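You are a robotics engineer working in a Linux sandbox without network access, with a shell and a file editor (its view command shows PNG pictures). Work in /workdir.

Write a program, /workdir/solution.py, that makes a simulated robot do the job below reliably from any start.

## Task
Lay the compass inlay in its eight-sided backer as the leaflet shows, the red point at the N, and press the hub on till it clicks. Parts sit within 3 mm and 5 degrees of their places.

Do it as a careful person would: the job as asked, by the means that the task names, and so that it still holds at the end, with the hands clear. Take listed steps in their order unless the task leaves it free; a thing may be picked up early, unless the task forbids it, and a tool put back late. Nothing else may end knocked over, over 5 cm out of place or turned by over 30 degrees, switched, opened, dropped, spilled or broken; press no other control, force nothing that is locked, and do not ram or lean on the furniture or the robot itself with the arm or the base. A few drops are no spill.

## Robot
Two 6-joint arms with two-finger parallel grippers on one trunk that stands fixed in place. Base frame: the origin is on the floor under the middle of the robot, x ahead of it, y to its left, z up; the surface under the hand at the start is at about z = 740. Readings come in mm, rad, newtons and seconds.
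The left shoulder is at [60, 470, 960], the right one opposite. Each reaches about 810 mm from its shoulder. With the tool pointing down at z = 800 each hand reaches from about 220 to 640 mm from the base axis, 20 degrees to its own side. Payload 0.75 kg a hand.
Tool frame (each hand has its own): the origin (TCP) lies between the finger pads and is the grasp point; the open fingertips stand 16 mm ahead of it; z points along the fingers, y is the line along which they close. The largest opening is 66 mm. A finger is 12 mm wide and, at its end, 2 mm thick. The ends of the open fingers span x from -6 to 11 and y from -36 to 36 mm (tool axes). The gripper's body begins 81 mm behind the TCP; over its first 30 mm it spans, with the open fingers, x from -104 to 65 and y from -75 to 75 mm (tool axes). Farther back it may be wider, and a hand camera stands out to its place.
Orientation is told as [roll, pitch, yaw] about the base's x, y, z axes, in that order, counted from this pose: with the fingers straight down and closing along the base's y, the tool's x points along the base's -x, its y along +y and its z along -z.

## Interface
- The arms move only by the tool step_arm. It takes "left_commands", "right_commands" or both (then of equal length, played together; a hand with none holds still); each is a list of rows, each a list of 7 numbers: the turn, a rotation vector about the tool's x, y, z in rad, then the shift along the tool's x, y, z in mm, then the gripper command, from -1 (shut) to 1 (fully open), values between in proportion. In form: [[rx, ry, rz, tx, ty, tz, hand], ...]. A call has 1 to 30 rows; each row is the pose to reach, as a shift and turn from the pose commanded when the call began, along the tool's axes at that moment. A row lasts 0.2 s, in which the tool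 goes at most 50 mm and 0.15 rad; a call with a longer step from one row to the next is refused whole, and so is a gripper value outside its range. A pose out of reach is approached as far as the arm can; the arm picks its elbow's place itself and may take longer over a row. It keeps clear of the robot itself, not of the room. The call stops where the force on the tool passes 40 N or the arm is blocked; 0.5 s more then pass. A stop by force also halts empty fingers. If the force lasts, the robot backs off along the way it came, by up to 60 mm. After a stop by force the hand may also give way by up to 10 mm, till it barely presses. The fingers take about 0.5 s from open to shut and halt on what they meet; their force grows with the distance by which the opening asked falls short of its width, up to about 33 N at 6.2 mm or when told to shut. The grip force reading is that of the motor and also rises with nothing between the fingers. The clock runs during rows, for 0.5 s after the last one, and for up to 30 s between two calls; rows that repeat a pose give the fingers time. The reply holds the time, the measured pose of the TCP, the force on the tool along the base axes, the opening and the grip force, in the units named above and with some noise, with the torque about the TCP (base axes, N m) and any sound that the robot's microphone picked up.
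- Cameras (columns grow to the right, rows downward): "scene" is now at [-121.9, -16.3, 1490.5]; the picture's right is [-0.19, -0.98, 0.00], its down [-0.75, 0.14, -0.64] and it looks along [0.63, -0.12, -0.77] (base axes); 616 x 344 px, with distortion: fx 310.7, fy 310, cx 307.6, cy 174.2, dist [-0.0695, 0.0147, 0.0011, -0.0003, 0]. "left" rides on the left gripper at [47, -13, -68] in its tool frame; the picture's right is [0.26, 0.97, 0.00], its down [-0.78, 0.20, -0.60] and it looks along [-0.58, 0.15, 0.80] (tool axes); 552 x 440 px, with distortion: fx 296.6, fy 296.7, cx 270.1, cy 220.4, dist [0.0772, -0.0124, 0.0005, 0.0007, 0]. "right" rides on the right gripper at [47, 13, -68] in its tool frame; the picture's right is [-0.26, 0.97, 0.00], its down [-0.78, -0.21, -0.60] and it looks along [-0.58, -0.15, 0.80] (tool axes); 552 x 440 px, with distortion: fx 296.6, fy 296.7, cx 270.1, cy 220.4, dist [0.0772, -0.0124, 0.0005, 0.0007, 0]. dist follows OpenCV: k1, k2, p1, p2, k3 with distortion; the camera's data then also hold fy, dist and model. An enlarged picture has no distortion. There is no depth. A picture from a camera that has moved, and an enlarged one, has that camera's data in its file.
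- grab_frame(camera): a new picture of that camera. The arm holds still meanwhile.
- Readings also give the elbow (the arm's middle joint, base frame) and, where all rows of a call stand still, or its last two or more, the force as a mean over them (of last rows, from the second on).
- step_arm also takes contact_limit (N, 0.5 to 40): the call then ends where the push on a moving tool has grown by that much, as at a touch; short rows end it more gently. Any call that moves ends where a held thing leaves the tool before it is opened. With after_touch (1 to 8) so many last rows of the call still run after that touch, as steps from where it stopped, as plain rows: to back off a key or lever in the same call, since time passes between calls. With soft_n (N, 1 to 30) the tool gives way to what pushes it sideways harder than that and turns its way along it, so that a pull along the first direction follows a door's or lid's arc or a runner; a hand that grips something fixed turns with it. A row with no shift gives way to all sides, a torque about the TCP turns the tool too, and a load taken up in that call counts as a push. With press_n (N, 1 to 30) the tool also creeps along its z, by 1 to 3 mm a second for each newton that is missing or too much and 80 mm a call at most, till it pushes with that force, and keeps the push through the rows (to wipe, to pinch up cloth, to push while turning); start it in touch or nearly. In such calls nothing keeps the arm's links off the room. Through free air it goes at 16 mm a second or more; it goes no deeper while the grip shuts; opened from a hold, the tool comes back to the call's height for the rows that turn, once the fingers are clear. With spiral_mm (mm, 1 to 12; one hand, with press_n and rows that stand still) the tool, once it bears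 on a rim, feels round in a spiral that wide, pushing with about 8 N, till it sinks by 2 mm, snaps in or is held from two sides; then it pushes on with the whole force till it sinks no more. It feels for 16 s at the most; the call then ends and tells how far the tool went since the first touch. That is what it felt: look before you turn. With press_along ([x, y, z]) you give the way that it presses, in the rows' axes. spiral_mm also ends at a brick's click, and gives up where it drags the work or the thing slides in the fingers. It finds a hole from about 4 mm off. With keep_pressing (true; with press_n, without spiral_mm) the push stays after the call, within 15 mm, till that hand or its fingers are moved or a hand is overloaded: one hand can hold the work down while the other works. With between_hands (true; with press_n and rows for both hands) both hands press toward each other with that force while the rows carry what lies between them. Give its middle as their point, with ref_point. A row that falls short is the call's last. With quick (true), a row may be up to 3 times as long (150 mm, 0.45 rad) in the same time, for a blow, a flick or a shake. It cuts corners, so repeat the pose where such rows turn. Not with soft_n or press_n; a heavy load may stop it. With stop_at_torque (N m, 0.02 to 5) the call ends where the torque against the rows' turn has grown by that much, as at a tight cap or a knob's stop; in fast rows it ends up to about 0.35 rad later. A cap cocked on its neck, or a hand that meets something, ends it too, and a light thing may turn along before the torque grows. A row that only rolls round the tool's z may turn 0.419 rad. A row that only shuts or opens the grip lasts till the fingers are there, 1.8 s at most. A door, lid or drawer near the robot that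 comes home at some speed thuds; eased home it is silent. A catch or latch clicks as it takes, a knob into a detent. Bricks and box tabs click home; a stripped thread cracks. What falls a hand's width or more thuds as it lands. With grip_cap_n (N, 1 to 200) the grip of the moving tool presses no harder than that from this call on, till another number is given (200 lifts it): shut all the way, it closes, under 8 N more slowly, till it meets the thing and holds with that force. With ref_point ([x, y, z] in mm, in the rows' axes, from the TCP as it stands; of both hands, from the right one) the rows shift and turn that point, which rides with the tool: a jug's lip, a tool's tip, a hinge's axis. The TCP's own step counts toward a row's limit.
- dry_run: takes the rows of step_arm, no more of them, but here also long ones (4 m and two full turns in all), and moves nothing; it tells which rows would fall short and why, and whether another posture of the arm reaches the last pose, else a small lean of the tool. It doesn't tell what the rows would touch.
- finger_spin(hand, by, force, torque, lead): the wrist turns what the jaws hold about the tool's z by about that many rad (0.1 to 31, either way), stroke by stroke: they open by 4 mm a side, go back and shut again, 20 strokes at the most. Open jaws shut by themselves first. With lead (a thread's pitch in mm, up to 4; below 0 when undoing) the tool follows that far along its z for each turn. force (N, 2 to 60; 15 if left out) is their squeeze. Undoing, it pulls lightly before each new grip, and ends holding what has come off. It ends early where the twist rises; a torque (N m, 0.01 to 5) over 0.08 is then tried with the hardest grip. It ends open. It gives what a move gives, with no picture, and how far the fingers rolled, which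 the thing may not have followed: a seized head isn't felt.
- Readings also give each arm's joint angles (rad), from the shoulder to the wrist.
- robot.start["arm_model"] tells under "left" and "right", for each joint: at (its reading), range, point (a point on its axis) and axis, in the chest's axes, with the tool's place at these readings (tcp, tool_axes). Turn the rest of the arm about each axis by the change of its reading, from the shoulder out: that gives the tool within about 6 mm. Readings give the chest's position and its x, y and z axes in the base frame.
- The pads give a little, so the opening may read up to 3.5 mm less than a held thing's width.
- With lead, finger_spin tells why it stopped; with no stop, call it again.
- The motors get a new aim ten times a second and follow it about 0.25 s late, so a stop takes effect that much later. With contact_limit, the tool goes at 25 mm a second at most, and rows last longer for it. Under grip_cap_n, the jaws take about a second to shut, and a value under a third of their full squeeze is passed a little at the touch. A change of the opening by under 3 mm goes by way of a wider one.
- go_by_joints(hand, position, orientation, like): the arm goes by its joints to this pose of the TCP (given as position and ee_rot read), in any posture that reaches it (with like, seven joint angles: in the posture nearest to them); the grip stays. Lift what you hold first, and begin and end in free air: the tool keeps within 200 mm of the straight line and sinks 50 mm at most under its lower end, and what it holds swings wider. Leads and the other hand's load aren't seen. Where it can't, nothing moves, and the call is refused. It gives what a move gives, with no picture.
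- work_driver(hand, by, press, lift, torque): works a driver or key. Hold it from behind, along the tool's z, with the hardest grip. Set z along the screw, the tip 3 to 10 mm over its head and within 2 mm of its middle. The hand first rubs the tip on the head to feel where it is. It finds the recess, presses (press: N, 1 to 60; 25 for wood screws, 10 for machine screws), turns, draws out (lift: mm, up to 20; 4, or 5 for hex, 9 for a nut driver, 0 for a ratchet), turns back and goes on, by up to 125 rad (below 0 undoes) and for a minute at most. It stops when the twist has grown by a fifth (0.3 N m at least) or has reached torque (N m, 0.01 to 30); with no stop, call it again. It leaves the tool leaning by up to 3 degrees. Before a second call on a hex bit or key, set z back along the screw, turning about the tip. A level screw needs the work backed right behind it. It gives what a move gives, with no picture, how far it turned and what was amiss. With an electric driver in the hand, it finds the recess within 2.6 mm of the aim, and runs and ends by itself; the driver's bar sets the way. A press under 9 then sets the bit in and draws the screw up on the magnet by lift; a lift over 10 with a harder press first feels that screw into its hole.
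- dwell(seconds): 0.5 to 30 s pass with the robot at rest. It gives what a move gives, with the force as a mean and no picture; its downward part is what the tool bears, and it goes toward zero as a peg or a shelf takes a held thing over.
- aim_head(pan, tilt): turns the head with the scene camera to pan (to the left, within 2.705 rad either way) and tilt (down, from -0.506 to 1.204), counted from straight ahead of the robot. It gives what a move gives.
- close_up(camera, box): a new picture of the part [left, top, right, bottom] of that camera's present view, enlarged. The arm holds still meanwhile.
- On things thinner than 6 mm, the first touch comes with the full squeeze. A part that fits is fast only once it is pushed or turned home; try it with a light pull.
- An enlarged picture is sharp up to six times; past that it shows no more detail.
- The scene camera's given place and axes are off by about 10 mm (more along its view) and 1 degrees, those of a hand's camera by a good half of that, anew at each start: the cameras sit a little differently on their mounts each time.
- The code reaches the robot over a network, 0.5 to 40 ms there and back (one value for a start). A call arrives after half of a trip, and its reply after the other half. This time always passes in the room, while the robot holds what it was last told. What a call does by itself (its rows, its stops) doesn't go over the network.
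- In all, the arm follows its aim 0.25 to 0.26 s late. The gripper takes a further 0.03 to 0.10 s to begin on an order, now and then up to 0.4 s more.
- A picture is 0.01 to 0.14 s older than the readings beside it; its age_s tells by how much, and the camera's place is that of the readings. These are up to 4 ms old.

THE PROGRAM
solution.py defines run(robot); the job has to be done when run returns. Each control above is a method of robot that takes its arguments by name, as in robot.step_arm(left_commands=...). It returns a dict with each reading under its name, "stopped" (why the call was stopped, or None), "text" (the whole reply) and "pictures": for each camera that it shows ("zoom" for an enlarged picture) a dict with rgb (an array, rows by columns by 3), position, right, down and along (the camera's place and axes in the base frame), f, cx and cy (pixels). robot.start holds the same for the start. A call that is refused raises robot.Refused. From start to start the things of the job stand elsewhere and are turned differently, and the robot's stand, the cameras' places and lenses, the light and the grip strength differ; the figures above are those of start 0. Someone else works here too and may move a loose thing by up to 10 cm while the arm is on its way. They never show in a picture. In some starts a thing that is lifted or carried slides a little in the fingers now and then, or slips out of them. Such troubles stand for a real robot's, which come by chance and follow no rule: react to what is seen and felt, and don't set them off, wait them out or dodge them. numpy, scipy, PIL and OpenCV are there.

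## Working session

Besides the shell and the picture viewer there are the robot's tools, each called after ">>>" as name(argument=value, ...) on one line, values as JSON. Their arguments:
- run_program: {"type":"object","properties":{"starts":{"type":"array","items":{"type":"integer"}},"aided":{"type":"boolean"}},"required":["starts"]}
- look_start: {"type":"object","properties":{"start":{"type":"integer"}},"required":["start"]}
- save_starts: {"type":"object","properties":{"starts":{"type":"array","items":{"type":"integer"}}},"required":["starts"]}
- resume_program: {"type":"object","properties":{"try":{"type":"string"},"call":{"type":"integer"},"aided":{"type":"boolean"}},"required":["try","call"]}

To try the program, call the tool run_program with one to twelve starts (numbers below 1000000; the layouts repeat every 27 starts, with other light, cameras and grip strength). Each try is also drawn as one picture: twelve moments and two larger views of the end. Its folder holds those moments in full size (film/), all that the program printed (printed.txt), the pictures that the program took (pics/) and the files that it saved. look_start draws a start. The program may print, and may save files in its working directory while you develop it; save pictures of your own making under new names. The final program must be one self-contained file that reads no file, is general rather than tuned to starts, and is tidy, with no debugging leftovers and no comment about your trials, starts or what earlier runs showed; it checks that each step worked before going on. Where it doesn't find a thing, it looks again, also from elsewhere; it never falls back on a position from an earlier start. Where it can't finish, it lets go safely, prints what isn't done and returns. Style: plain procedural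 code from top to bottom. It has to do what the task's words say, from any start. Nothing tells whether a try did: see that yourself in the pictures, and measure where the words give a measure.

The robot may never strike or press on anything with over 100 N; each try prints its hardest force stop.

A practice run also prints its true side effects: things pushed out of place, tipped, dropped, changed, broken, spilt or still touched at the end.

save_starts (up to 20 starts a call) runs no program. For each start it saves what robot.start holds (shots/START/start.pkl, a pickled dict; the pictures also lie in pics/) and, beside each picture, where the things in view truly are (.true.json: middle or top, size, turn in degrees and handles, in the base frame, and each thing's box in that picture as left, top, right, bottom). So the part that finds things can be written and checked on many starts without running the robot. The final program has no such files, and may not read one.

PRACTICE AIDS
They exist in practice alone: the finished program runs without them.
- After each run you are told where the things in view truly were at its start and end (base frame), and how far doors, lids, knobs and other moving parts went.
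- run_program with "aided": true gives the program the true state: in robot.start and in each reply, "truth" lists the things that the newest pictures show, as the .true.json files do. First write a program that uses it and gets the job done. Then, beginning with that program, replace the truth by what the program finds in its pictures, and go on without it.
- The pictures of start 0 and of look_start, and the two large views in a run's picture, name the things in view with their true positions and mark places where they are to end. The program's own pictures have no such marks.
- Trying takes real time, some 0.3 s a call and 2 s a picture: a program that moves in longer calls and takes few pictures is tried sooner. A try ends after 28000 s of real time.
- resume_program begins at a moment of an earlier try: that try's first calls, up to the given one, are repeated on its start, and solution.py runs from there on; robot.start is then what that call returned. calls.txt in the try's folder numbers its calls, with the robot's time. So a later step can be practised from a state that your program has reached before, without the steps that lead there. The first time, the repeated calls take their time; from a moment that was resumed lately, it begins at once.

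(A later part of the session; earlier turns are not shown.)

View /workdir/dev/ends_051.png

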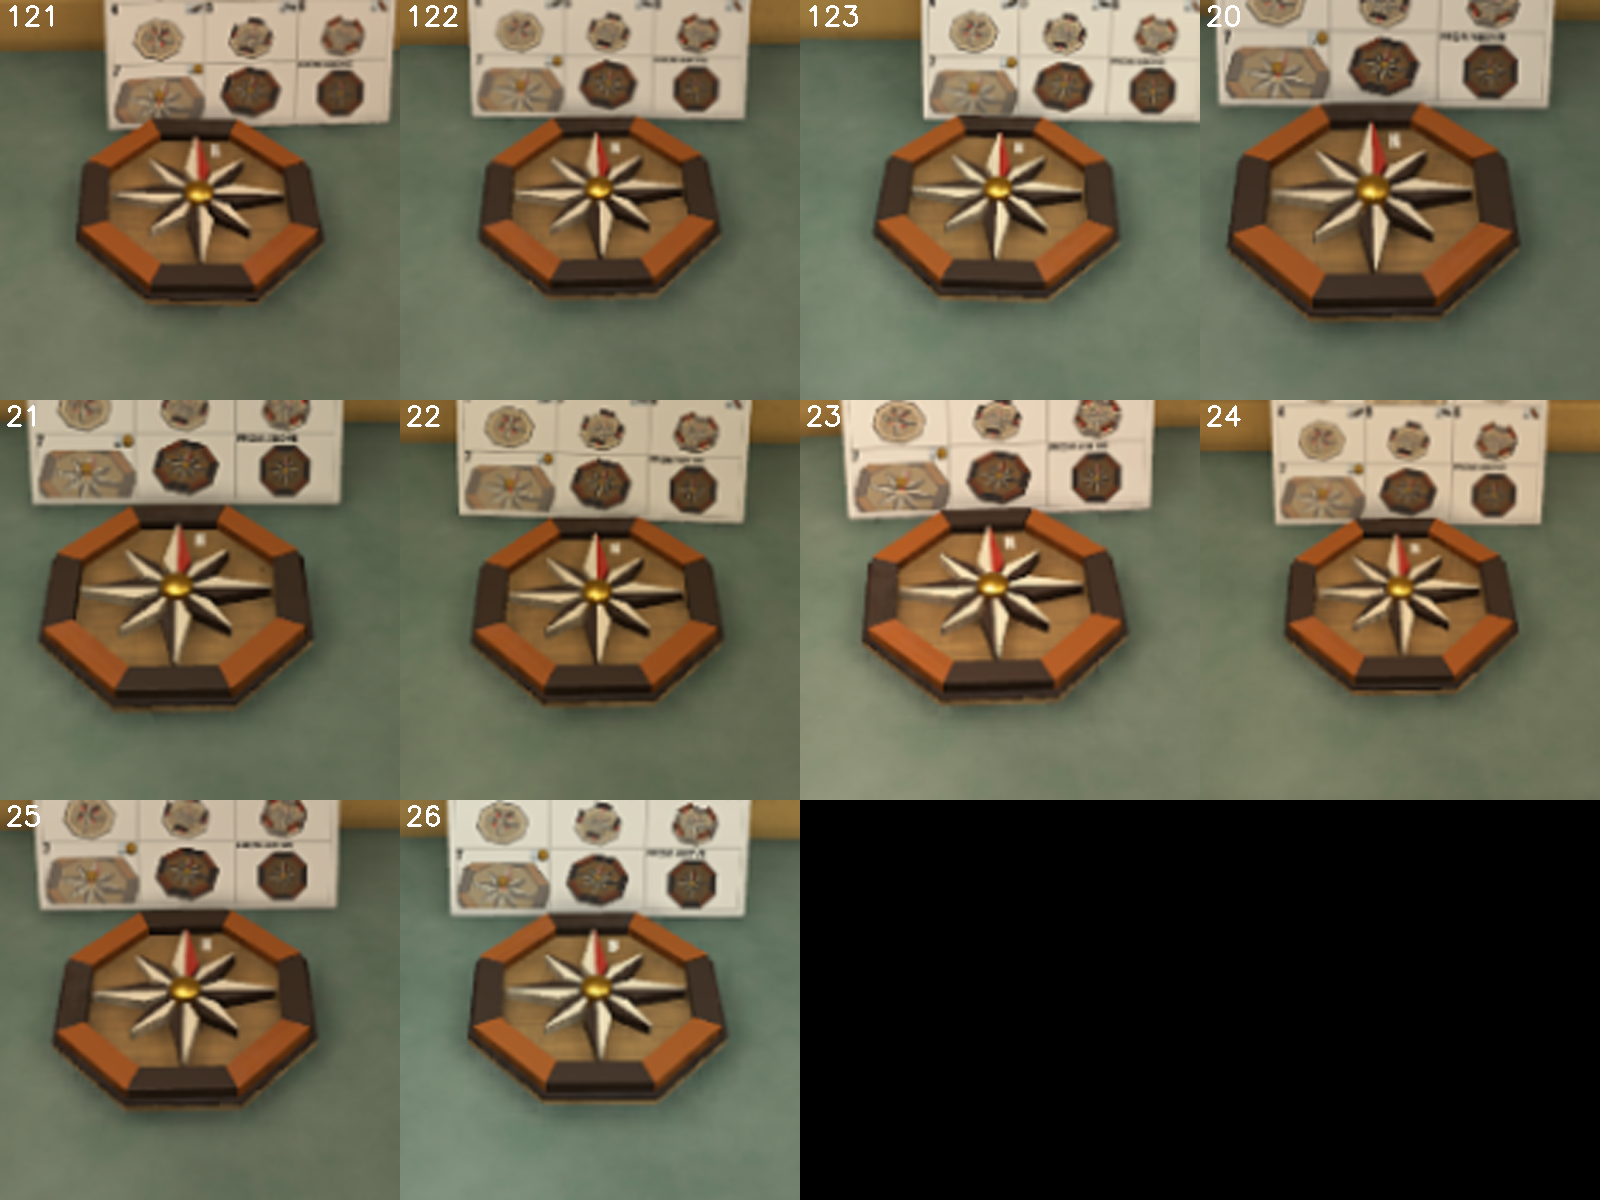

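```bash
cd /workdir && ls runs/051_start24/pics | grep png | tail -42 | tr '\n' ' '; echo; cat dev/mk.sh dev/final.sh dev/sum.sh; cat dev/mont.py
```

```text
646_left.png 649_scene.png 650_zoom.png 651_zoom.png 652_zoom.png 653_zoom.png 654_zoom.png 655_zoom.png 656_zoom.png 657_zoom.png 660_left.png 665_left.png 672_left.png 675_scene.png 676_zoom.png 677_zoom.png 678_zoom.png 679_zoom.png 680_zoom.png 681_zoom.png 682_zoom.png 683_zoom.png 686_left.png 695_scene.png 696_zoom.png 697_zoom.png 698_zoom.png 699_zoom.png 700_zoom.png 701_zoom.png 702_zoom.png 703_zoom.png 706_left.png 729_scene.png 730_zoom.png 731_zoom.png 732_zoom.png 733_zoom.png 734_zoom.png 735_zoom.png 736_zoom.png 737_zoom.png 
cd /workdir/src && cat [a-y]_*.py > ../dev/lib.py
if [ -n "$1" ]; then cat ../dev/lib.py ../dev/tail.py ../dev/$1.py > ../solution.py; fi
cd /workdir && sh dev/mk.sh && python3 - <<'P'
import re
s=open('dev/lib.py').read()
s=s.replace('def note(*args):\n    pass\n\n\n','')
s=re.sub(r'^ *note\(.*\n','',s,flags=re.M).rstrip()+'\n'
assert 'note(' not in s
compile(s,'s','exec');open('solution.py','w').write(s)
P
# brief log: sh dev/sum.sh RUN [from] [to]
grep -v "look.*[0-9.] *\]$" runs/$1/log.txt | grep -v "  held \[" | awk -F'[][]' -v a=${2:-0} -v b=${3:-99999} '$2>=a && $2<=b' | sed -e 's/look \(.\) found \([0-9]*\).*held/L\2 held/' -e 's/  */ /g' | cut -c1-150
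import sys,cv2,numpy as np,glob
def mont(ims,cols,out,scale=1,labels=None):
    H=max(i.shape[0] for i in ims);W=max(i.shape[1] for i in ims)
    rows=-(-len(ims)//cols)
    M=np.zeros((rows*H,cols*W,3),np.uint8)
    for k,i in enumerate(ims):
        y,x=k//cols*H,k%cols*W
        M[y:y+i.shape[0],x:x+i.shape[1]]=i
        if labels: cv2.putText(M,str(labels[k]),(x+3,y+14),0,0.5,(0,255,255),1)
    if scale!=1: M=cv2.resize(M,None,fx=scale,fy=scale,interpolation=cv2.INTER_CUBIC if scale>1 else cv2.INTER_AREA)
    cv2.imwrite(out,M)
if __name__=='__main__':
    cols=int(sys.argv[1]);scale=float(sys.argv[2]);fs=sys.argv[3:]
    mont([cv2.imread(f) for f in fs],cols,'/workdir/pics/a.png',scale,[f.split('/')[-1] for f in fs])
def pic_of(run,call):
    import glob,os
    allp=sorted(glob.glob(f'/workdir/runs/{run}/pics/*.png'),key=lambda f:int(os.path.basename(f).split('_')[0]))[3:]
    cs=[int(l.split()[0]) for l in open(f'/workdir/runs/{run}/calls.txt') if l[0].isdigit() and l.split()[3] in('grab_frame','close_up')]
    return allp[cs.index(call)]
```

```bash
cd /workdir && P=runs/051_start24/pics; python dev/mont.py 2 1.2 $P/675_scene.png $P/686_left.png $P/695_scene.png $P/706_left.png; cat dev/tail.py; cat dev/main_push2.py; cat dev/main2.py
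```

```text
# ======================================================== development harness
import os, sys, pickle, time, traceback
sys.path.insert(0,'/workdir/dev')
np.set_printoptions(suppress=True,precision=1,linewidth=200)
_log=open('log.txt','w',buffering=1)
def say(*a): print('[%d]'%_n[0],*a,file=_log)
_n=[0];_t0=time.time()
class Proxy:
    def __init__(s,r): s.r=r;s.start=r.start;s.Refused=r.Refused
    def __getattr__(s,k):
        f=getattr(s.r,k)
        def g(**kw):
            o=f(**kw);_n[0]+=1
            if 'text' in o:
                x=[l for l in o['text'].split('\n') if ': [' not in l and not l.startswith(('stops so far','stopped in','t:','left_','right_','pictures'))]
                if o.get('stopped') or (x and k in('step_arm','go_by_joints')): say('REPLY',k,o.get('stopped'),x)
                _last[0]=o if 'left_wrist_force' in o else _last[0]
            return o
        return g
_last=[None]
def _draw(view,things):
    im=np.clip(view['image'],0,255).astype(np.uint8)[:,:,::-1].copy()
    sm,_=edge_samples(view,things,things)
    if len(sm['at']):
        off,ok=find_edges(view,sm,3)
        for x,o in zip(sm['at'],ok&(abs(off)<2)): cv2.circle(im,tuple(np.round(x).astype(int)),1,(0,255,0) if o else (255,0,255),-1)
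    return im
def _wrap(name,pre=None,post=None):
    f=globals()[name]
    def g(*a,**k):
        if pre: pre(*a,**k)
        r=f(*a,**k)
        if post: post(r,*a,**k)
        return r
    globals()[name]=g
def _p(M): return np.r_[M[:3,3]-(0,0,TABLE),np.degrees(yaw_of(M))].round().astype(int)
def _d(M): t=twist(M);return np.r_[np.degrees(t[:3]),t[3:]]
def _look(v,world,arm):
    os.makedirs('dbg',exist_ok=True);cv2.imwrite('dbg/%04d.jpg'%_n[0],_draw(dict(v,blind=v.get('clear',v['blind'])),world['things']))
    T=tool_of(arm);T0=inv(arm['offset'])@T
    say('  look',arm['side'][0],'found',len(v['found']),'stale' if world['stale'] else '','off',np.degrees(twist(arm['offset'])[:3]),(T-T0)[:3,3],*(['held',v['holds'],'w',arm['width'],'chg',_d(inv(_g[0])@arm['grip'])] if arm['held'] else []))
_g=[None]
_wrap('look',lambda w,a:_g.__setitem__(0,a['grip']),_look)
def _mt(world,rough): os.makedirs('dbg',exist_ok=True);cv2.imwrite('dbg/%04d_s.jpg'%_n[0],_draw(rough,world['things']))
_wrap('map_table',_mt)
_wrap('survey',None,lambda r,w:say('survey',len(w['things']),'backer',_p(w['things'][0]['pose']),'missing',missing_from(w['things']),'strays',[(p['kind'],stance_of(p),_p(base_of(p)),round(np.degrees(tilt_of(base_of(p))))) for p in loose_in(w) if stance_of(p) or not lies_flat(p)],'%.0fs'%(time.time()-_t0)))
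_wrap('pick_up',lambda w,a,p,g,o:say('pick',a['side'][0],p['kind'],_p(p['pose']),'lean',np.degrees(np.arcsin((p['pose']@g['tool'])[2,:2])),'at',carry(g['tool'],FINGERTIP),'open',o),lambda r,w,a,p,g,o:say('  w',a['width'],'of %.1f'%g['width']))
_wrap('straighten',lambda w,a,p,g,o:say('straighten',a['side'][0],p['kind'],_p(p['pose']),'lean',np.degrees(np.arcsin((p['pose']@g['tool'])[2,:2])),'at',carry(g['tool'],FINGERTIP),'open',o))
_wrap('draw_backer',lambda w,g:say('slide',g),lambda r,w,g:say('  slid',_p(w['things'][0]['pose'])))
def note(tag,*a):
    if tag in('over','in'):
        arm,world,place=a;say('  '+tag,_d(inv(seat_of(world,place))@tool_of(arm)@arm['grip']),'F',_last[0]['left_wrist_force'])
    elif tag=='top':
        os.makedirs('top',exist_ok=True);zoom,view,piece=a[:3];pickle.dump(([dict(v,image=np.float16(v['image'])) for v in(zoom,view)],piece),open('top/%04d.pkl'%_n[0],'wb'));say('  top',piece['kind'],stance_of(piece),_p(base_of(piece)),(inv(base_of(piece))@view['camera'])[:3,3],*[np.round(x,2) for x in a[3:]])
    elif tag=='force': say('  F',_last[0]['left_wrist_force'],_last[0]['right_wrist_force'])
    elif tag.startswith('TROUBLE'): say('!!',tag)
    else: say('  '+tag,*[np.round(np.array(x,float),2) for x in a])
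def _strip(world): return {**world,'robot':None,'arms':{k:{**a,'robot':None,'world':None} for k,a in world['arms'].items()}}
def checkpoint(world,name):
    say('== checkpoint',name,'%.0fs'%(time.time()-_t0));os.makedirs('ck',exist_ok=True);pickle.dump((_n[0],_strip(world)),open('ck/%s.pkl'%name,'wb'))
def restore(robot,path):
    _n[0],world=pickle.load(open(path,'rb'));world['robot']=robot
    for a in world['arms'].values(): a['robot']=robot;a['world']=world
    return world

_wrap('seek',None,lambda r,w:say('seek',missing_from(w['things'])))
_wrap('lay',None,lambda r,w,p:checkpoint(w,str(p+1)))
_run=run
def run(robot):
    try: _run(Proxy(robot))
    except Exception: say(traceback.format_exc());print(traceback.format_exc()[-300:])
    say('END %.0fs'%(time.time()-_t0))
def upgrade(world):
    world['last seen']={};world['way']=empty_map()>0;world.setdefault('pushes',0)
    for t in world['things']: t.setdefault('hidden',False)
def run(robot):
    robot=Proxy(robot);world=restore(robot,'/workdir/runs/022_start11/ck/17.pkl');upgrade(world)
    arm,backer=world['arms']['left'],world['things'][0]
    take_readings(arm,robot.start);survey(world)
    side=side_towards(backer,np.array([1,-1,0]),range(8))
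    ahead, grasp = (backer["pose"] @ side)[:3, 0], side @ pose((0, -0.07, 0), (-RIM - 14, 0, 5)) @ DOWN @ shifted(*-FINGERTIP)
    target = lower_to_rim(world, arm, grasp, 66)
    ds=np.arange(0,240,3.)
    path=[joints_to(arm,shifted(*(ahead*d))@target) for d in ds]
    for k in range(0,len(ds),10):
        follow(arm,path[k:k+10],press_n=5)
        F=np.array(_last[0]['left_wrist_force']);m=-miss_of(arm,target)
        say(ds[k+9],'moved %.1f side %.1f up %.1f'%(m@ahead,m@np.cross((0,0,1),ahead),m[2]),'F',F,'t',_last[0]['t'])
        if norm(F)>34 or m[2]>9: break
    glide(arm,shifted(*(ahead*(m@ahead-14)))@target);lift_clear(arm)
    say('lifted',lowest_point(arm,tool_of(arm))-TABLE)
def run(robot):
    robot=Proxy(robot)
    try:
        world=restore(robot,'/workdir/runs/014_start1/ck/0.pkl')
        arm=world['arms']['left'];place=16
        hub=take_for(world,16);check_held(world,arm)
        travel(arm,seat_of(world,place)@shifted(0,0,38)@inv(arm['grip']));check_held(world,arm)
        hub['pose']=hub['pose']
        T=lambda z:seat_of(world,place)@shifted(0,0,z)@inv(arm['grip'])
        say('grip',_d(arm['grip']),_d(inv(seat_of(world,place))@tool_of(arm)@arm['grip']))
        for z in (20,10,7,4,1,-2,-6,-10,-15,-20,-25,-30,-20,-10,0,4,8,12,16):
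            glide(arm,T(z),pace=3);say('cmd',z);note('in',arm,world,place)
            if z==-30: check_held(world,arm)
        check_held(world,arm);say(_last[0]['text'])
        let_go(arm,10);survey(world)
    except Exception: say(traceback.format_exc());print(traceback.format_exc()[-300:])
```

View /workdir/pics/a.png

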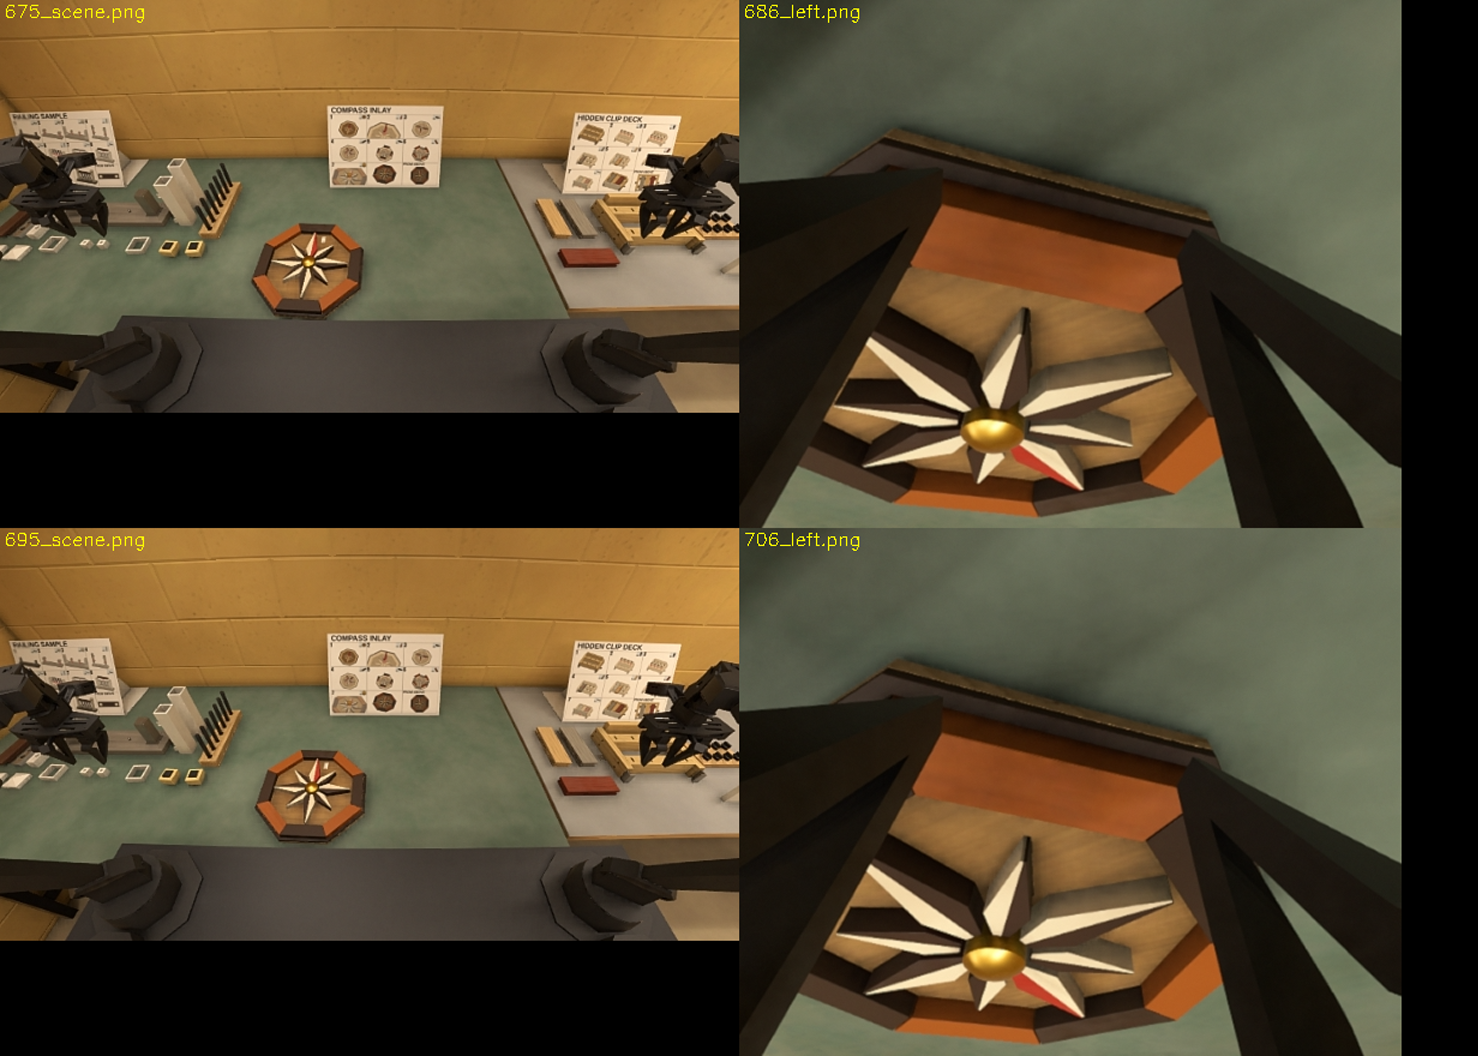

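```bash
cd /workdir && ls runs | sed 's/.*start//' | sort -n | uniq | tr '\n' ' '; df -h /workdir | tail -1
```

```text
0 1 2 3 4 5 6 7 8 9 10 11 12 13 14 15 16 17 18 19 20 21 22 23 24 25 26 27 28 29 30 31 32 33 34 35 36 37 38 39 40 41 42 43 44 45 46 54 55 56 57 58 59 60 61 62 63 64 65 66 67 68 69 70 71 72 73 81 82 83 84 85 86 87 88 89 90 91 92 93 94 95 96 97 98 99 100 108 109 110 111 112 113 114 115 116 117 118 119 120 121 122 123 /dev/vda        252G   12G   70G  15% /
```

>>> run_program(starts=[27000,27001,27002,27003,27004,27005,27006,27007,27008,27009,27010,27011])

```text
start 27000: the program ran to its end; ended at 1558 s after 622 calls; force stops 0; side effects: none; picture: runs/052_start27000/film.png
truly, at the start (base frame, mm): north point middle [675.0, 211.0, 751.0], turned -83.0 degrees; long point middle [564.0, 268.0, 751.0], turned -93.0 degrees; long point middle [745.0, 279.0, 751.0], turned -95.0 degrees; long point middle [560.0, 447.0, 751.0], turned -107.0 degrees; short point middle [456.0, 222.0, 751.0], turned -113.0 degrees; short point middle [507.0, 319.0, 751.0], turned 92.0 degrees; short point middle [350.0, 299.0, 751.0], turned -4.0 degrees; short point middle [456.0, 415.0, 751.0], turned -94.0 degrees; brown border piece middle [455.0, -208.0, 751.0], turned 167.0 degrees; orange border piece middle [715.0, -280.0, 751.0], turned -2.0 degrees; brown border piece middle [492.0, -368.0, 751.0], turned -1.0 degrees; orange border piece middle [639.0, -431.0, 751.0], turned 31.0 degrees; brown border piece middle [405.0, -283.0, 751.0], turned 11.0 degrees; orange border piece middle [654.0, -202.0, 751.0], turned -8.0 degrees; brown border piece middle [657.0, -342.0, 751.0], turned 3.0 degrees; orange border piece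 middle [336.0, -387.0, 751.0], turned -161.0 degrees
truly, at the end (base frame, mm): north point middle [627.0, 7.0, 763.0], turned -90.0 degrees; long point middle [561.0, 74.0, 763.0], turned 0.0 degrees; long point middle [562.0, -60.0, 763.0], turned -180.0 degrees; long point middle [494.0, 6.0, 763.0], turned 90.0 degrees; short point middle [600.0, 46.0, 763.0], turned -45.0 degrees; short point middle [522.0, -33.0, 763.0], turned 135.0 degrees; short point middle [521.0, 46.0, 763.0], turned 45.0 degrees; short point middle [600.0, -32.0, 763.0], turned -135.0 degrees; brown border piece middle [695.0, 9.0, 763.0], turned -90.0 degrees; orange border piece middle [466.0, -88.0, 763.0], turned 135.0 degrees; brown border piece middle [427.0, 7.0, 763.0], turned 90.0 degrees; orange border piece middle [658.0, -86.0, 763.0], turned -135.0 degrees; brown border piece middle [560.0, 141.0, 763.0], turned 0.0 degrees; orange border piece middle [654.0, 102.0, 763.0], turned -45.0 degrees; brown border piece middle [561.0, -127.0, 763.0], turned -180.0 degrees; orange border piece middle [466.0, 101.0, 763.0], turned 45.0 degrees
Trouble: stopped in row 7 (left hand): the held thing left the tool
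The inlay is laid and the hub has clicked on; the backer stands 7 mm from where it stood.

start 27001: the program ran to its end; ended at 1467 s after 563 calls; force stops 0; side effects: none; picture: runs/052_start27001/film.png
truly, at the start (base frame, mm): north point middle [568.0, 206.0, 751.0], turned -93.0 degrees; long point middle [644.0, 281.0, 751.0], turned -95.0 degrees; long point middle [624.0, 346.0, 751.0], turned -87.0 degrees; long point middle [653.0, 457.0, 751.0], turned -161.0 degrees; short point middle [428.0, 230.0, 751.0], turned -94.0 degrees; short point middle [505.0, 346.0, 751.0], turned -121.0 degrees; short point middle [329.0, 240.0, 751.0], turned 163.0 degrees; short point middle [519.0, 438.0, 751.0], turned -112.0 degrees; brown border piece middle [470.0, -223.0, 751.0], turned 7.0 degrees; orange border piece middle [621.0, -240.0, 751.0], turned -2.0 degrees; brown border piece middle [320.0, -125.0, 751.0], turned -52.0 degrees; orange border piece middle [375.0, -411.0, 751.0], turned 174.0 degrees; brown border piece middle [472.0, -279.0, 751.0], turned 1.0 degrees; orange border piece middle [319.0, -262.0, 751.0], turned 176.0 degrees; brown border piece middle [659.0, -374.0, 751.0], turned -71.0 degrees; orange border piece middle [569.0, -445.0, 751.0], turned 77.0 degrees
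truly, at the end (base frame, mm): north point middle [629.0, 7.0, 763.0], turned -89.0 degrees; long point middle [564.0, -60.0, 763.0], turned -179.0 degrees; long point middle [562.0, 74.0, 763.0], turned 1.0 degrees; long point middle [495.0, 5.0, 763.0], turned 91.0 degrees; short point middle [522.0, 45.0, 763.0], turned 46.0 degrees; short point middle [602.0, -32.0, 763.0], turned -134.0 degrees; short point middle [601.0, 46.0, 763.0], turned -44.0 degrees; short point middle [524.0, -34.0, 763.0], turned 136.0 degrees; brown border piece middle [560.0, 140.0, 763.0], turned 1.0 degrees; orange border piece middle [466.0, 99.0, 763.0], turned 46.0 degrees; brown border piece middle [697.0, 10.0, 763.0], turned -89.0 degrees; orange border piece middle [469.0, -89.0, 763.0], turned 136.0 degrees; brown border piece middle [429.0, 5.0, 763.0], turned 91.0 degrees; orange border piece middle [655.0, 103.0, 763.0], turned -44.0 degrees; brown border piece middle [564.0, -128.0, 763.0], turned -179.0 degrees; orange border piece middle [660.0, -86.0, 763.0], turned -134.0 degrees
The inlay is laid and the hub has clicked on; the backer stands 6 mm from where it stood.

start 27002: the program ran to its end; ended at 1490 s after 588 calls; force stops 0; side effects: none; picture: runs/052_start27002/film.png
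truly, at the start (base frame, mm): north point middle [625.0, 220.0, 751.0], turned -78.0 degrees; long point middle [585.0, 282.0, 751.0], turned -92.0 degrees; long point middle [724.0, 310.0, 751.0], turned -63.0 degrees; long point middle [530.0, 404.0, 751.0], turned -94.0 degrees; short point middle [506.0, 190.0, 751.0], turned -86.0 degrees; short point middle [414.0, 294.0, 751.0], turned 174.0 degrees; short point middle [486.0, 282.0, 751.0], turned -111.0 degrees; short point middle [330.0, 317.0, 751.0], turned -59.0 degrees; brown border piece middle [316.0, -49.0, 751.0], turned -86.0 degrees; orange border piece middle [669.0, -275.0, 751.0], turned 5.0 degrees; brown border piece middle [508.0, -269.0, 751.0], turned -5.0 degrees; orange border piece middle [546.0, -449.0, 751.0], turned 93.0 degrees; brown border piece middle [289.0, -219.0, 751.0], turned 112.0 degrees; orange border piece middle [614.0, -191.0, 751.0], turned 2.0 degrees; brown border piece middle [706.0, -388.0, 751.0], turned -97.0 degrees; orange border piece middle [325.0, -343.0, 751.0], turned -31.0 degrees
truly, at the end (base frame, mm): north point middle [629.0, 8.0, 763.0], turned -90.0 degrees; long point middle [495.0, 9.0, 763.0], turned 90.0 degrees; long point middle [563.0, -58.0, 763.0], turned 180.0 degrees; long point middle [563.0, 76.0, 763.0], turned 0.0 degrees; short point middle [602.0, 48.0, 763.0], turned -45.0 degrees; short point middle [523.0, -31.0, 763.0], turned 135.0 degrees; short point middle [524.0, 48.0, 763.0], turned 45.0 degrees; short point middle [602.0, -30.0, 763.0], turned -135.0 degrees; brown border piece middle [697.0, 10.0, 763.0], turned -90.0 degrees; orange border piece middle [468.0, -85.0, 763.0], turned 135.0 degrees; brown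 border piece middle [429.0, 9.0, 763.0], turned 90.0 degrees; orange border piece middle [659.0, -85.0, 763.0], turned -135.0 degrees; brown border piece middle [562.0, 143.0, 763.0], turned 0.0 degrees; orange border piece middle [468.0, 103.0, 763.0], turned 45.0 degrees; brown border piece middle [562.0, -125.0, 763.0], turned 180.0 degrees; orange border piece middle [657.0, 104.0, 763.0], turned -45.0 degrees
The inlay is laid and the hub has clicked on; the backer stands 9 mm from where it stood.

start 27003: the program ran to its end; ended at 1726 s after 688 calls; force stops 0; side effects: none; picture: runs/052_start27003/film.png
truly, at the start (base frame, mm): north point middle [624.0, 158.0, 751.0], turned -84.0 degrees; long point middle [654.0, 224.0, 751.0], turned -95.0 degrees; long point middle [561.0, 291.0, 751.0], turned 87.0 degrees; long point middle [551.0, 428.0, 751.0], turned 121.0 degrees; short point middle [503.0, 171.0, 751.0], turned -90.0 degrees; short point middle [399.0, 142.0, 751.0], turned -88.0 degrees; short point middle [387.0, 278.0, 751.0], turned 119.0 degrees; short point middle [460.0, 332.0, 751.0], turned 14.0 degrees; brown border piece middle [560.0, -249.0, 751.0], turned 179.0 degrees; orange border piece middle [743.0, -300.0, 751.0], turned -4.0 degrees; brown border piece middle [322.0, -268.0, 751.0], turned 141.0 degrees; orange border piece middle [649.0, -457.0, 751.0], turned 6.0 degrees; brown border piece middle [677.0, -533.0, 751.0], turned -158.0 degrees; orange border piece middle [550.0, -315.0, 751.0], turned 179.0 degrees; brown border piece middle [720.0, -361.0, 751.0], turned 5.0 degrees; orange border piece middle [429.0, -437.0, 751.0], turned 5.0 degrees
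truly, at the end (base frame, mm): north point middle [640.0, -36.0, 763.0], turned -90.0 degrees; long point middle [574.0, -102.0, 763.0], turned -180.0 degrees; long point middle [573.0, 31.0, 763.0], turned 0.0 degrees; long point middle [506.0, -36.0, 763.0], turned 90.0 degrees; short point middle [613.0, 4.0, 763.0], turned -45.0 degrees; short point middle [612.0, -75.0, 763.0], turned -135.0 degrees; short point middle [534.0, -75.0, 763.0], turned 135.0 degrees; short point middle [534.0, 3.0, 763.0], turned 45.0 degrees; brown border piece middle [572.0, 98.0, 763.0], turned 0.0 degrees; orange border piece middle [479.0, -130.0, 763.0], turned 135.0 degrees; brown border piece middle [707.0, -34.0, 763.0], turned -90.0 degrees; orange border piece middle [670.0, -129.0, 763.0], turned -135.0 degrees; brown border piece middle [573.0, -170.0, 763.0], turned -180.0 degrees; orange border piece middle [667.0, 60.0, 763.0], turned -45.0 degrees; brown border piece middle [440.0, -36.0, 763.0], turned 90.0 degrees; orange border piece middle [479.0, 59.0, 763.0], turned 45.0 degrees
The inlay is laid and the hub has clicked on; the backer stands 18 mm from where it stood.

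start 27004: the program ran to its end; ended at 1464 s after 600 calls; force stops 0; side effects: none; picture: runs/052_start27004/film.png
truly, at the start (base frame, mm): north point middle [646.0, 211.0, 751.0], turned -99.0 degrees; long point middle [645.0, 294.0, 751.0], turned -93.0 degrees; long point middle [759.0, 369.0, 751.0], turned -92.0 degrees; long point middle [580.0, 469.0, 751.0], turned 28.0 degrees; short point middle [495.0, 218.0, 751.0], turned -85.0 degrees; short point middle [517.0, 273.0, 751.0], turned -80.0 degrees; short point middle [478.0, 339.0, 751.0], turned -71.0 degrees; short point middle [373.0, 439.0, 751.0], turned -34.0 degrees; brown border piece middle [451.0, -223.0, 751.0], turned 165.0 degrees; orange border piece middle [629.0, -265.0, 751.0], turned 2.0 degrees; brown border piece middle [471.0, -297.0, 751.0], turned 3.0 degrees; orange border piece middle [579.0, -448.0, 751.0], turned 124.0 degrees; brown border piece middle [301.0, -374.0, 751.0], turned -37.0 degrees; orange border piece middle [639.0, -206.0, 751.0], turned -4.0 degrees; brown border piece middle [706.0, -340.0, 751.0], turned 5.0 degrees; orange border piece middle [301.0, -89.0, 751.0], turned -68.0 degrees
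truly, at the end (base frame, mm): north point middle [625.0, 5.0, 763.0], turned -90.0 degrees; long point middle [491.0, 5.0, 763.0], turned 90.0 degrees; long point middle [559.0, -61.0, 763.0], turned -180.0 degrees; long point middle [559.0, 73.0, 763.0], turned 0.0 degrees; short point middle [519.0, 44.0, 763.0], turned 45.0 degrees; short point middle [598.0, -34.0, 763.0], turned -135.0 degrees; short point middle [520.0, -34.0, 763.0], turned 135.0 degrees; short point middle [598.0, 45.0, 763.0], turned -45.0 degrees; brown border piece middle [693.0, 7.0, 763.0], turned -90.0 degrees; orange border piece middle [464.0, -88.0, 763.0], turned 135.0 degrees; brown border piece middle [558.0, 139.0, 763.0], turned 0.0 degrees; orange border piece middle [654.0, -90.0, 763.0], turned -135.0 degrees; brown border piece middle [425.0, 6.0, 763.0], turned 90.0 degrees; orange border piece middle [464.0, 100.0, 763.0], turned 45.0 degrees; brown border piece middle [558.0, -129.0, 763.0], turned 180.0 degrees; orange border piece middle [652.0, 100.0, 763.0], turned -45.0 degrees
The inlay is laid and the hub has clicked on; the backer stands 6 mm from where it stood.

start 27005: the program ran to its end; ended at 1676 s after 658 calls; force stops 0; side effects: none; picture: runs/052_start27005/film.png
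truly, at the start (base frame, mm): north point middle [577.0, 169.0, 751.0], turned -84.0 degrees; long point middle [668.0, 238.0, 751.0], turned -113.0 degrees; long point middle [599.0, 371.0, 751.0], turned 58.0 degrees; long point middle [750.0, 358.0, 751.0], turned 171.0 degrees; short point middle [422.0, 141.0, 751.0], turned -95.0 degrees; short point middle [414.0, 218.0, 751.0], turned -86.0 degrees; short point middle [438.0, 295.0, 751.0], turned -79.0 degrees; short point middle [400.0, 368.0, 751.0], turned 61.0 degrees; brown border piece middle [468.0, -257.0, 751.0], turned 10.0 degrees; orange border piece middle [689.0, -351.0, 751.0], turned 14.0 degrees; brown border piece middle [472.0, -395.0, 751.0], turned 1.0 degrees; orange border piece middle [647.0, -532.0, 751.0], turned -174.0 degrees; brown border piece middle [416.0, -324.0, 751.0], turned -6.0 degrees; orange border piece middle [741.0, -250.0, 751.0], turned -3.0 degrees; brown border piece middle [640.0, -445.0, 751.0], turned -26.0 degrees; orange border piece middle [499.0, -478.0, 751.0], turned -2.0 degrees
truly, at the end (base frame, mm): north point middle [637.0, -34.0, 763.0], turned -89.0 degrees; long point middle [504.0, -35.0, 763.0], turned 91.0 degrees; long point middle [570.0, 33.0, 763.0], turned 1.0 degrees; long point middle [572.0, -101.0, 763.0], turned -179.0 degrees; short point middle [610.0, -73.0, 763.0], turned -134.0 degrees; short point middle [610.0, 6.0, 763.0], turned -44.0 degrees; short point middle [531.0, 5.0, 763.0], turned 46.0 degrees; short point middle [532.0, -74.0, 763.0], turned 136.0 degrees; brown border piece middle [705.0, -31.0, 763.0], turned -89.0 degrees; orange border piece middle [475.0, 59.0, 763.0], turned 46.0 degrees; brown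 border piece middle [438.0, -35.0, 763.0], turned 91.0 degrees; orange border piece middle [668.0, -127.0, 763.0], turned -134.0 degrees; brown border piece middle [569.0, 100.0, 763.0], turned 1.0 degrees; orange border piece middle [663.0, 62.0, 763.0], turned -44.0 degrees; brown border piece middle [572.0, -168.0, 763.0], turned -179.0 degrees; orange border piece middle [477.0, -129.0, 763.0], turned 136.0 degrees
Trouble: stopped in row 7 (right hand): the held thing left the tool
The inlay is laid and the hub has clicked on; the backer stands 18 mm from where it stood.

start 27006: the program ran to its end; ended at 1442 s after 580 calls; force stops 0; side effects: none; picture: runs/052_start27006/film.png
truly, at the start (base frame, mm): north point middle [666.0, 197.0, 751.0], turned -91.0 degrees; long point middle [671.0, 253.0, 751.0], turned -89.0 degrees; long point middle [705.0, 368.0, 751.0], turned -155.0 degrees; long point middle [631.0, 519.0, 751.0], turned -88.0 degrees; short point middle [503.0, 209.0, 751.0], turned -119.0 degrees; short point middle [462.0, 286.0, 751.0], turned -78.0 degrees; short point middle [597.0, 333.0, 751.0], turned -86.0 degrees; short point middle [415.0, 450.0, 751.0], turned 156.0 degrees; brown border piece middle [318.0, -71.0, 751.0], turned -20.0 degrees; orange border piece middle [633.0, -285.0, 751.0], turned 171.0 degrees; brown border piece middle [466.0, -346.0, 751.0], turned 23.0 degrees; orange border piece middle [599.0, -449.0, 751.0], turned 100.0 degrees; brown border piece middle [384.0, -235.0, 751.0], turned -154.0 degrees; orange border piece middle [650.0, -213.0, 751.0], turned 4.0 degrees; brown border piece middle [623.0, -343.0, 751.0], turned 0.0 degrees; orange border piece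 middle [429.0, -471.0, 751.0], turned 28.0 degrees
truly, at the end (base frame, mm): north point middle [629.0, 11.0, 763.0], turned -88.0 degrees; long point middle [496.0, 8.0, 763.0], turned 92.0 degrees; long point middle [565.0, -57.0, 763.0], turned -178.0 degrees; long point middle [561.0, 77.0, 763.0], turned 2.0 degrees; short point middle [601.0, 50.0, 763.0], turned -43.0 degrees; short point middle [525.0, -31.0, 763.0], turned 137.0 degrees; short point middle [603.0, -28.0, 763.0], turned -133.0 degrees; short point middle [522.0, 48.0, 763.0], turned 47.0 degrees; brown border piece middle [697.0, 15.0, 763.0], turned -88.0 degrees; orange border piece middle [466.0, 102.0, 763.0], turned 47.0 degrees; brown border piece middle [429.0, 7.0, 763.0], turned 91.0 degrees; orange border piece middle [660.0, -82.0, 763.0], turned -133.0 degrees; brown border piece middle [559.0, 143.0, 763.0], turned 2.0 degrees; orange border piece middle [654.0, 107.0, 763.0], turned -43.0 degrees; brown border piece middle [566.0, -124.0, 763.0], turned -178.0 degrees; orange border piece middle [471.0, -87.0, 763.0], turned 137.0 degrees
Trouble: the hub piece isn't where it was
The inlay is laid and the hub has clicked on; the backer stands 10 mm from where it stood.

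start 27007: the program ran to its end; ended at 1502 s after 601 calls; force stops 0; side effects: none; picture: runs/052_start27007/film.png
truly, at the start (base frame, mm): north point middle [640.0, 200.0, 751.0], turned -91.0 degrees; long point middle [732.0, 257.0, 751.0], turned -85.0 degrees; long point middle [705.0, 351.0, 751.0], turned -109.0 degrees; long point middle [727.0, 459.0, 751.0], turned -136.0 degrees; short point middle [428.0, 214.0, 751.0], turned -108.0 degrees; short point middle [568.0, 263.0, 751.0], turned -113.0 degrees; short point middle [517.0, 348.0, 751.0], turned -106.0 degrees; short point middle [415.0, 420.0, 751.0], turned -86.0 degrees; brown border piece middle [321.0, -1.0, 751.0], turned 111.0 degrees; orange border piece middle [509.0, -282.0, 751.0], turned -68.0 degrees; brown border piece middle [498.0, -486.0, 751.0], turned -158.0 degrees; orange border piece middle [657.0, -455.0, 751.0], turned 58.0 degrees; brown border piece middle [323.0, -224.0, 751.0], turned -114.0 degrees; orange border piece middle [705.0, -264.0, 751.0], turned -162.0 degrees; brown border piece middle [634.0, -333.0, 751.0], turned -3.0 degrees; orange border piece middle [522.0, -404.0, 751.0], turned -10.0 degrees
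truly, at the end (base frame, mm): north point middle [634.0, 14.0, 763.0], turned -88.0 degrees; long point middle [570.0, -54.0, 763.0], turned -178.0 degrees; long point middle [565.0, 80.0, 763.0], turned 2.0 degrees; long point middle [500.0, 10.0, 763.0], turned 92.0 degrees; short point middle [606.0, 53.0, 763.0], turned -43.0 degrees; short point middle [527.0, 50.0, 763.0], turned 47.0 degrees; short point middle [607.0, -25.0, 763.0], turned -133.0 degrees; short point middle [529.0, -28.0, 763.0], turned 137.0 degrees; brown border piece middle [701.0, 18.0, 763.0], turned -88.0 degrees; orange border piece middle [658.0, 110.0, 763.0], turned -43.0 degrees; brown border piece middle [570.0, -122.0, 763.0], turned -178.0 degrees; orange border piece middle [666.0, -78.0, 763.0], turned -133.0 degrees; brown border piece middle [563.0, 146.0, 763.0], turned 2.0 degrees; orange border piece middle [470.0, 104.0, 763.0], turned 47.0 degrees; brown border piece middle [434.0, 9.0, 763.0], turned 92.0 degrees; orange border piece middle [475.0, -84.0, 763.0], turned 137.0 degrees
The inlay is laid and the hub has clicked on; the backer stands 13 mm from where it stood.

start 27008: the program ran to its end; ended at 1519 s after 623 calls; force stops 0; side effects: none; picture: runs/052_start27008/film.png
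truly, at the start (base frame, mm): north point middle [592.0, 273.0, 751.0], turned -90.0 degrees; long point middle [637.0, 330.0, 751.0], turned -100.0 degrees; long point middle [668.0, 433.0, 751.0], turned -80.0 degrees; long point middle [591.0, 542.0, 751.0], turned -97.0 degrees; short point middle [442.0, 263.0, 751.0], turned -85.0 degrees; short point middle [346.0, 280.0, 751.0], turned 114.0 degrees; short point middle [493.0, 377.0, 751.0], turned -175.0 degrees; short point middle [338.0, 476.0, 751.0], turned 176.0 degrees; brown border piece middle [323.0, -186.0, 751.0], turned -83.0 degrees; orange border piece middle [657.0, -220.0, 751.0], turned 4.0 degrees; brown border piece middle [473.0, -304.0, 751.0], turned 2.0 degrees; orange border piece middle [725.0, -375.0, 751.0], turned 21.0 degrees; brown border piece middle [426.0, -203.0, 751.0], turned 125.0 degrees; orange border piece middle [654.0, -156.0, 751.0], turned 2.0 degrees; brown border piece middle [642.0, -298.0, 751.0], turned 6.0 degrees; orange border piece middle [526.0, -405.0, 751.0], turned 44.0 degrees
truly, at the end (base frame, mm): north point middle [624.0, 58.0, 763.0], turned -89.0 degrees; long point middle [557.0, 125.0, 763.0], turned 1.0 degrees; long point middle [559.0, -9.0, 763.0], turned -179.0 degrees; long point middle [491.0, 57.0, 763.0], turned 91.0 degrees; short point middle [597.0, 20.0, 763.0], turned -134.0 degrees; short point middle [518.0, 96.0, 763.0], turned 46.0 degrees; short point middle [519.0, 18.0, 763.0], turned 136.0 degrees; short point middle [597.0, 98.0, 763.0], turned -44.0 degrees; brown border piece middle [692.0, 61.0, 763.0], turned -89.0 degrees; orange border piece middle [462.0, 151.0, 763.0], turned 46.0 degrees; brown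 border piece middle [424.0, 56.0, 763.0], turned 91.0 degrees; orange border piece middle [655.0, -35.0, 763.0], turned -134.0 degrees; brown border piece middle [555.0, 192.0, 763.0], turned 1.0 degrees; orange border piece middle [650.0, 155.0, 763.0], turned -44.0 degrees; brown border piece middle [559.0, -76.0, 763.0], turned -179.0 degrees; orange border piece middle [464.0, -38.0, 763.0], turned 136.0 degrees
Trouble: stopped in row 7 (left hand): the held thing left the tool
The inlay is laid and the hub has clicked on; the backer stands 9 mm from where it stood.

start 27009: the program ran to its end; ended at 1489 s after 620 calls; force stops 0; side effects: none; picture: runs/052_start27009/film.png
truly, at the start (base frame, mm): north point middle [613.0, 211.0, 751.0], turned -75.0 degrees; long point middle [737.0, 249.0, 751.0], turned -96.0 degrees; long point middle [740.0, 355.0, 751.0], turned -110.0 degrees; long point middle [488.0, 478.0, 751.0], turned 66.0 degrees; short point middle [474.0, 214.0, 751.0], turned 112.0 degrees; short point middle [501.0, 287.0, 751.0], turned -85.0 degrees; short point middle [566.0, 386.0, 751.0], turned -77.0 degrees; short point middle [464.0, 352.0, 751.0], turned 45.0 degrees; brown border piece middle [306.0, 94.0, 751.0], turned 77.0 degrees; orange border piece middle [632.0, -272.0, 751.0], turned -6.0 degrees; brown border piece middle [514.0, -276.0, 751.0], turned 77.0 degrees; orange border piece middle [727.0, -402.0, 751.0], turned -4.0 degrees; brown border piece middle [387.0, -343.0, 751.0], turned -6.0 degrees; orange border piece middle [638.0, -206.0, 751.0], turned -9.0 degrees; brown border piece middle [636.0, -337.0, 751.0], turned -7.0 degrees; orange border piece middle [497.0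, -432.0, 751.0], turned -4.0 degrees
truly, at the end (base frame, mm): north point middle [629.0, 9.0, 763.0], turned -88.0 degrees; long point middle [566.0, -59.0, 763.0], turned -178.0 degrees; long point middle [496.0, 6.0, 763.0], turned 92.0 degrees; long point middle [561.0, 75.0, 763.0], turned 2.0 degrees; short point middle [603.0, -30.0, 763.0], turned -133.0 degrees; short point middle [601.0, 48.0, 763.0], turned -43.0 degrees; short point middle [525.0, -33.0, 763.0], turned 137.0 degrees; short point middle [522.0, 46.0, 763.0], turned 47.0 degrees; brown border piece middle [697.0, 13.0, 763.0], turned -88.0 degrees; orange border piece middle [466.0, 99.0, 763.0], turned 47.0 degrees; brown border piece middle [558.0, 142.0, 763.0], turned 2.0 degrees; orange border piece middle [662.0, -83.0, 763.0], turned -133.0 degrees; brown border piece middle [429.0, 4.0, 763.0], turned 92.0 degrees; orange border piece middle [654.0, 106.0, 763.0], turned -43.0 degrees; brown border piece middle [566.0, -126.0, 763.0], turned -178.0 degrees; orange border piece middle [471.0, -89.0, 763.0], turned 137.0 degrees
The inlay is laid and the hub has clicked on; the backer stands 8 mm from where it stood.

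start 27010: the program ran to its end; ended at 1562 s after 616 calls; force stops 0; side effects: rose border7 is still touched; picture: runs/052_start27010/film.png
truly, at the start (base frame, mm): north point middle [624.0, 265.0, 751.0], turned -87.0 degrees; long point middle [629.0, 330.0, 751.0], turned -93.0 degrees; long point middle [624.0, 395.0, 751.0], turned -87.0 degrees; long point middle [625.0, 545.0, 751.0], turned 111.0 degrees; short point middle [469.0, 249.0, 751.0], turned 119.0 degrees; short point middle [498.0, 325.0, 751.0], turned -88.0 degrees; short point middle [493.0, 385.0, 751.0], turned -92.0 degrees; short point middle [519.0, 482.0, 751.0], turned -163.0 degrees; brown border piece middle [503.0, -239.0, 751.0], turned 127.0 degrees; orange border piece middle [632.0, -229.0, 751.0], turned -1.0 degrees; brown border piece middle [675.0, -434.0, 751.0], turned -160.0 degrees; orange border piece middle [632.0, -361.0, 751.0], turned -1.0 degrees; brown border piece middle [367.0, -257.0, 751.0], turned 164.0 degrees; orange border piece middle [492.0, -341.0, 751.0], turned -4.0 degrees; brown border piece middle [632.0, -295.0, 751.0], turned 1.0 degrees; orange border piece middle [417.0, -402.0, 751.0], turned 11.0 degrees
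truly, at the end (base frame, mm): north point middle [468.0, 209.0, 763.0], turned -90.0 degrees; long point middle [333.0, 210.0, 763.0], turned 90.0 degrees; long point middle [401.0, 277.0, 763.0], turned 0.0 degrees; long point middle [401.0, 143.0, 763.0], turned 180.0 degrees; short point middle [441.0, 249.0, 763.0], turned -45.0 degrees; short point middle [361.0, 170.0, 763.0], turned 135.0 degrees; short point middle [362.0, 248.0, 763.0], turned 45.0 degrees; short point middle [441.0, 170.0, 763.0], turned -135.0 degrees; brown border piece middle [401.0, 344.0, 763.0], turned 0.0 degrees; orange border piece middle [496.0, 304.0, 763.0], turned -45.0 degrees; brown border piece middle [402.0, 76.0, 763.0], turned 0.0 degrees; orange border piece middle [632.0, -361.0, 751.0], turned -1.0 degrees; brown border piece middle [535.0, 209.0, 763.0], turned -90.0 degrees; orange border piece middle [307.0, 305.0, 763.0], turned 45.0 degrees; brown border piece middle [267.0, 212.0, 763.0], turned 89.0 degrees; orange border piece middle [325.0, 3.0, 824.0], turned 41.0 degrees
Trouble: the brown piece isn't where it was
Trouble: the brown piece doesn't go in
Trouble: the orange piece doesn't go in
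Trouble: a move is out of the left arm's reach
Trouble: a move is out of the left arm's reach
Trouble: it found no way there
Trouble: it found no way there
Trouble: it found no way there
Trouble: it found no way there
Trouble: it found no way there
Trouble: it found no way there
Trouble: it found no way there
Trouble: it found no way there
Trouble: it found no way there
Trouble: it found no way there
Trouble: it found no way there
Not done: orange, orange, hub

start 27011: the program ran to its end; ended at 1704 s after 702 calls; force stops 0; side effects: none; picture: runs/052_start27011/film.png
truly, at the start (base frame, mm): north point middle [604.0, 204.0, 751.0], turned -104.0 degrees; long point middle [624.0, 283.0, 751.0], turned -91.0 degrees; long point middle [742.0, 403.0, 751.0], turned 129.0 degrees; long point middle [558.0, 448.0, 751.0], turned 102.0 degrees; short point middle [496.0, 224.0, 751.0], turned -79.0 degrees; short point middle [498.0, 275.0, 751.0], turned -88.0 degrees; short point middle [615.0, 360.0, 751.0], turned -122.0 degrees; short point middle [459.0, 389.0, 751.0], turned 157.0 degrees; brown border piece middle [318.0, 48.0, 751.0], turned 123.0 degrees; orange border piece middle [674.0, -275.0, 751.0], turned -11.0 degrees; brown border piece middle [320.0, -228.0, 751.0], turned 150.0 degrees; orange border piece middle [615.0, -469.0, 751.0], turned 22.0 degrees; brown border piece middle [469.0, -277.0, 751.0], turned 141.0 degrees; orange border piece middle [667.0, -207.0, 751.0], turned 176.0 degrees; brown border piece middle [668.0, -354.0, 751.0], turned -3.0 degrees; orange border piece middle [394.0, -397.0, 751.0], turned 4.0 degrees
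truly, at the end (base frame, mm): north point middle [627.0, 7.0, 763.0], turned -90.0 degrees; long point middle [494.0, 6.0, 763.0], turned 90.0 degrees; long point middle [562.0, -60.0, 763.0], turned -180.0 degrees; long point middle [560.0, 74.0, 763.0], turned 0.0 degrees; short point middle [600.0, 46.0, 763.0], turned -45.0 degrees; short point middle [521.0, 46.0, 763.0], turned 45.0 degrees; short point middle [600.0, -32.0, 763.0], turned -135.0 degrees; short point middle [522.0, -33.0, 763.0], turned 135.0 degrees; brown border piece middle [695.0, 9.0, 763.0], turned -90.0 degrees; orange border piece middle [466.0, -88.0, 763.0], turned 135.0 degrees; brown border piece middle [559.0, 141.0, 763.0], turned 1.0 degrees; orange border piece middle [657.0, -87.0, 763.0], turned -135.0 degrees; brown border piece middle [427.0, 6.0, 763.0], turned 90.0 degrees; orange border piece middle [654.0, 103.0, 763.0], turned -44.0 degrees; brown border piece middle [561.0, -127.0, 763.0], turned -180.0 degrees; orange border piece middle [466.0, 101.0, 763.0], turned 45.0 degrees
Trouble: stopped in row 13 (left hand): the held thing left the tool
Trouble: stopped in row 7 (left hand): the held thing left the tool
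Trouble: stopped in row 1 (right hand): the held thing left the tool
The inlay is laid and the hub has clicked on; the backer stands 7 mm from where it stood.
```

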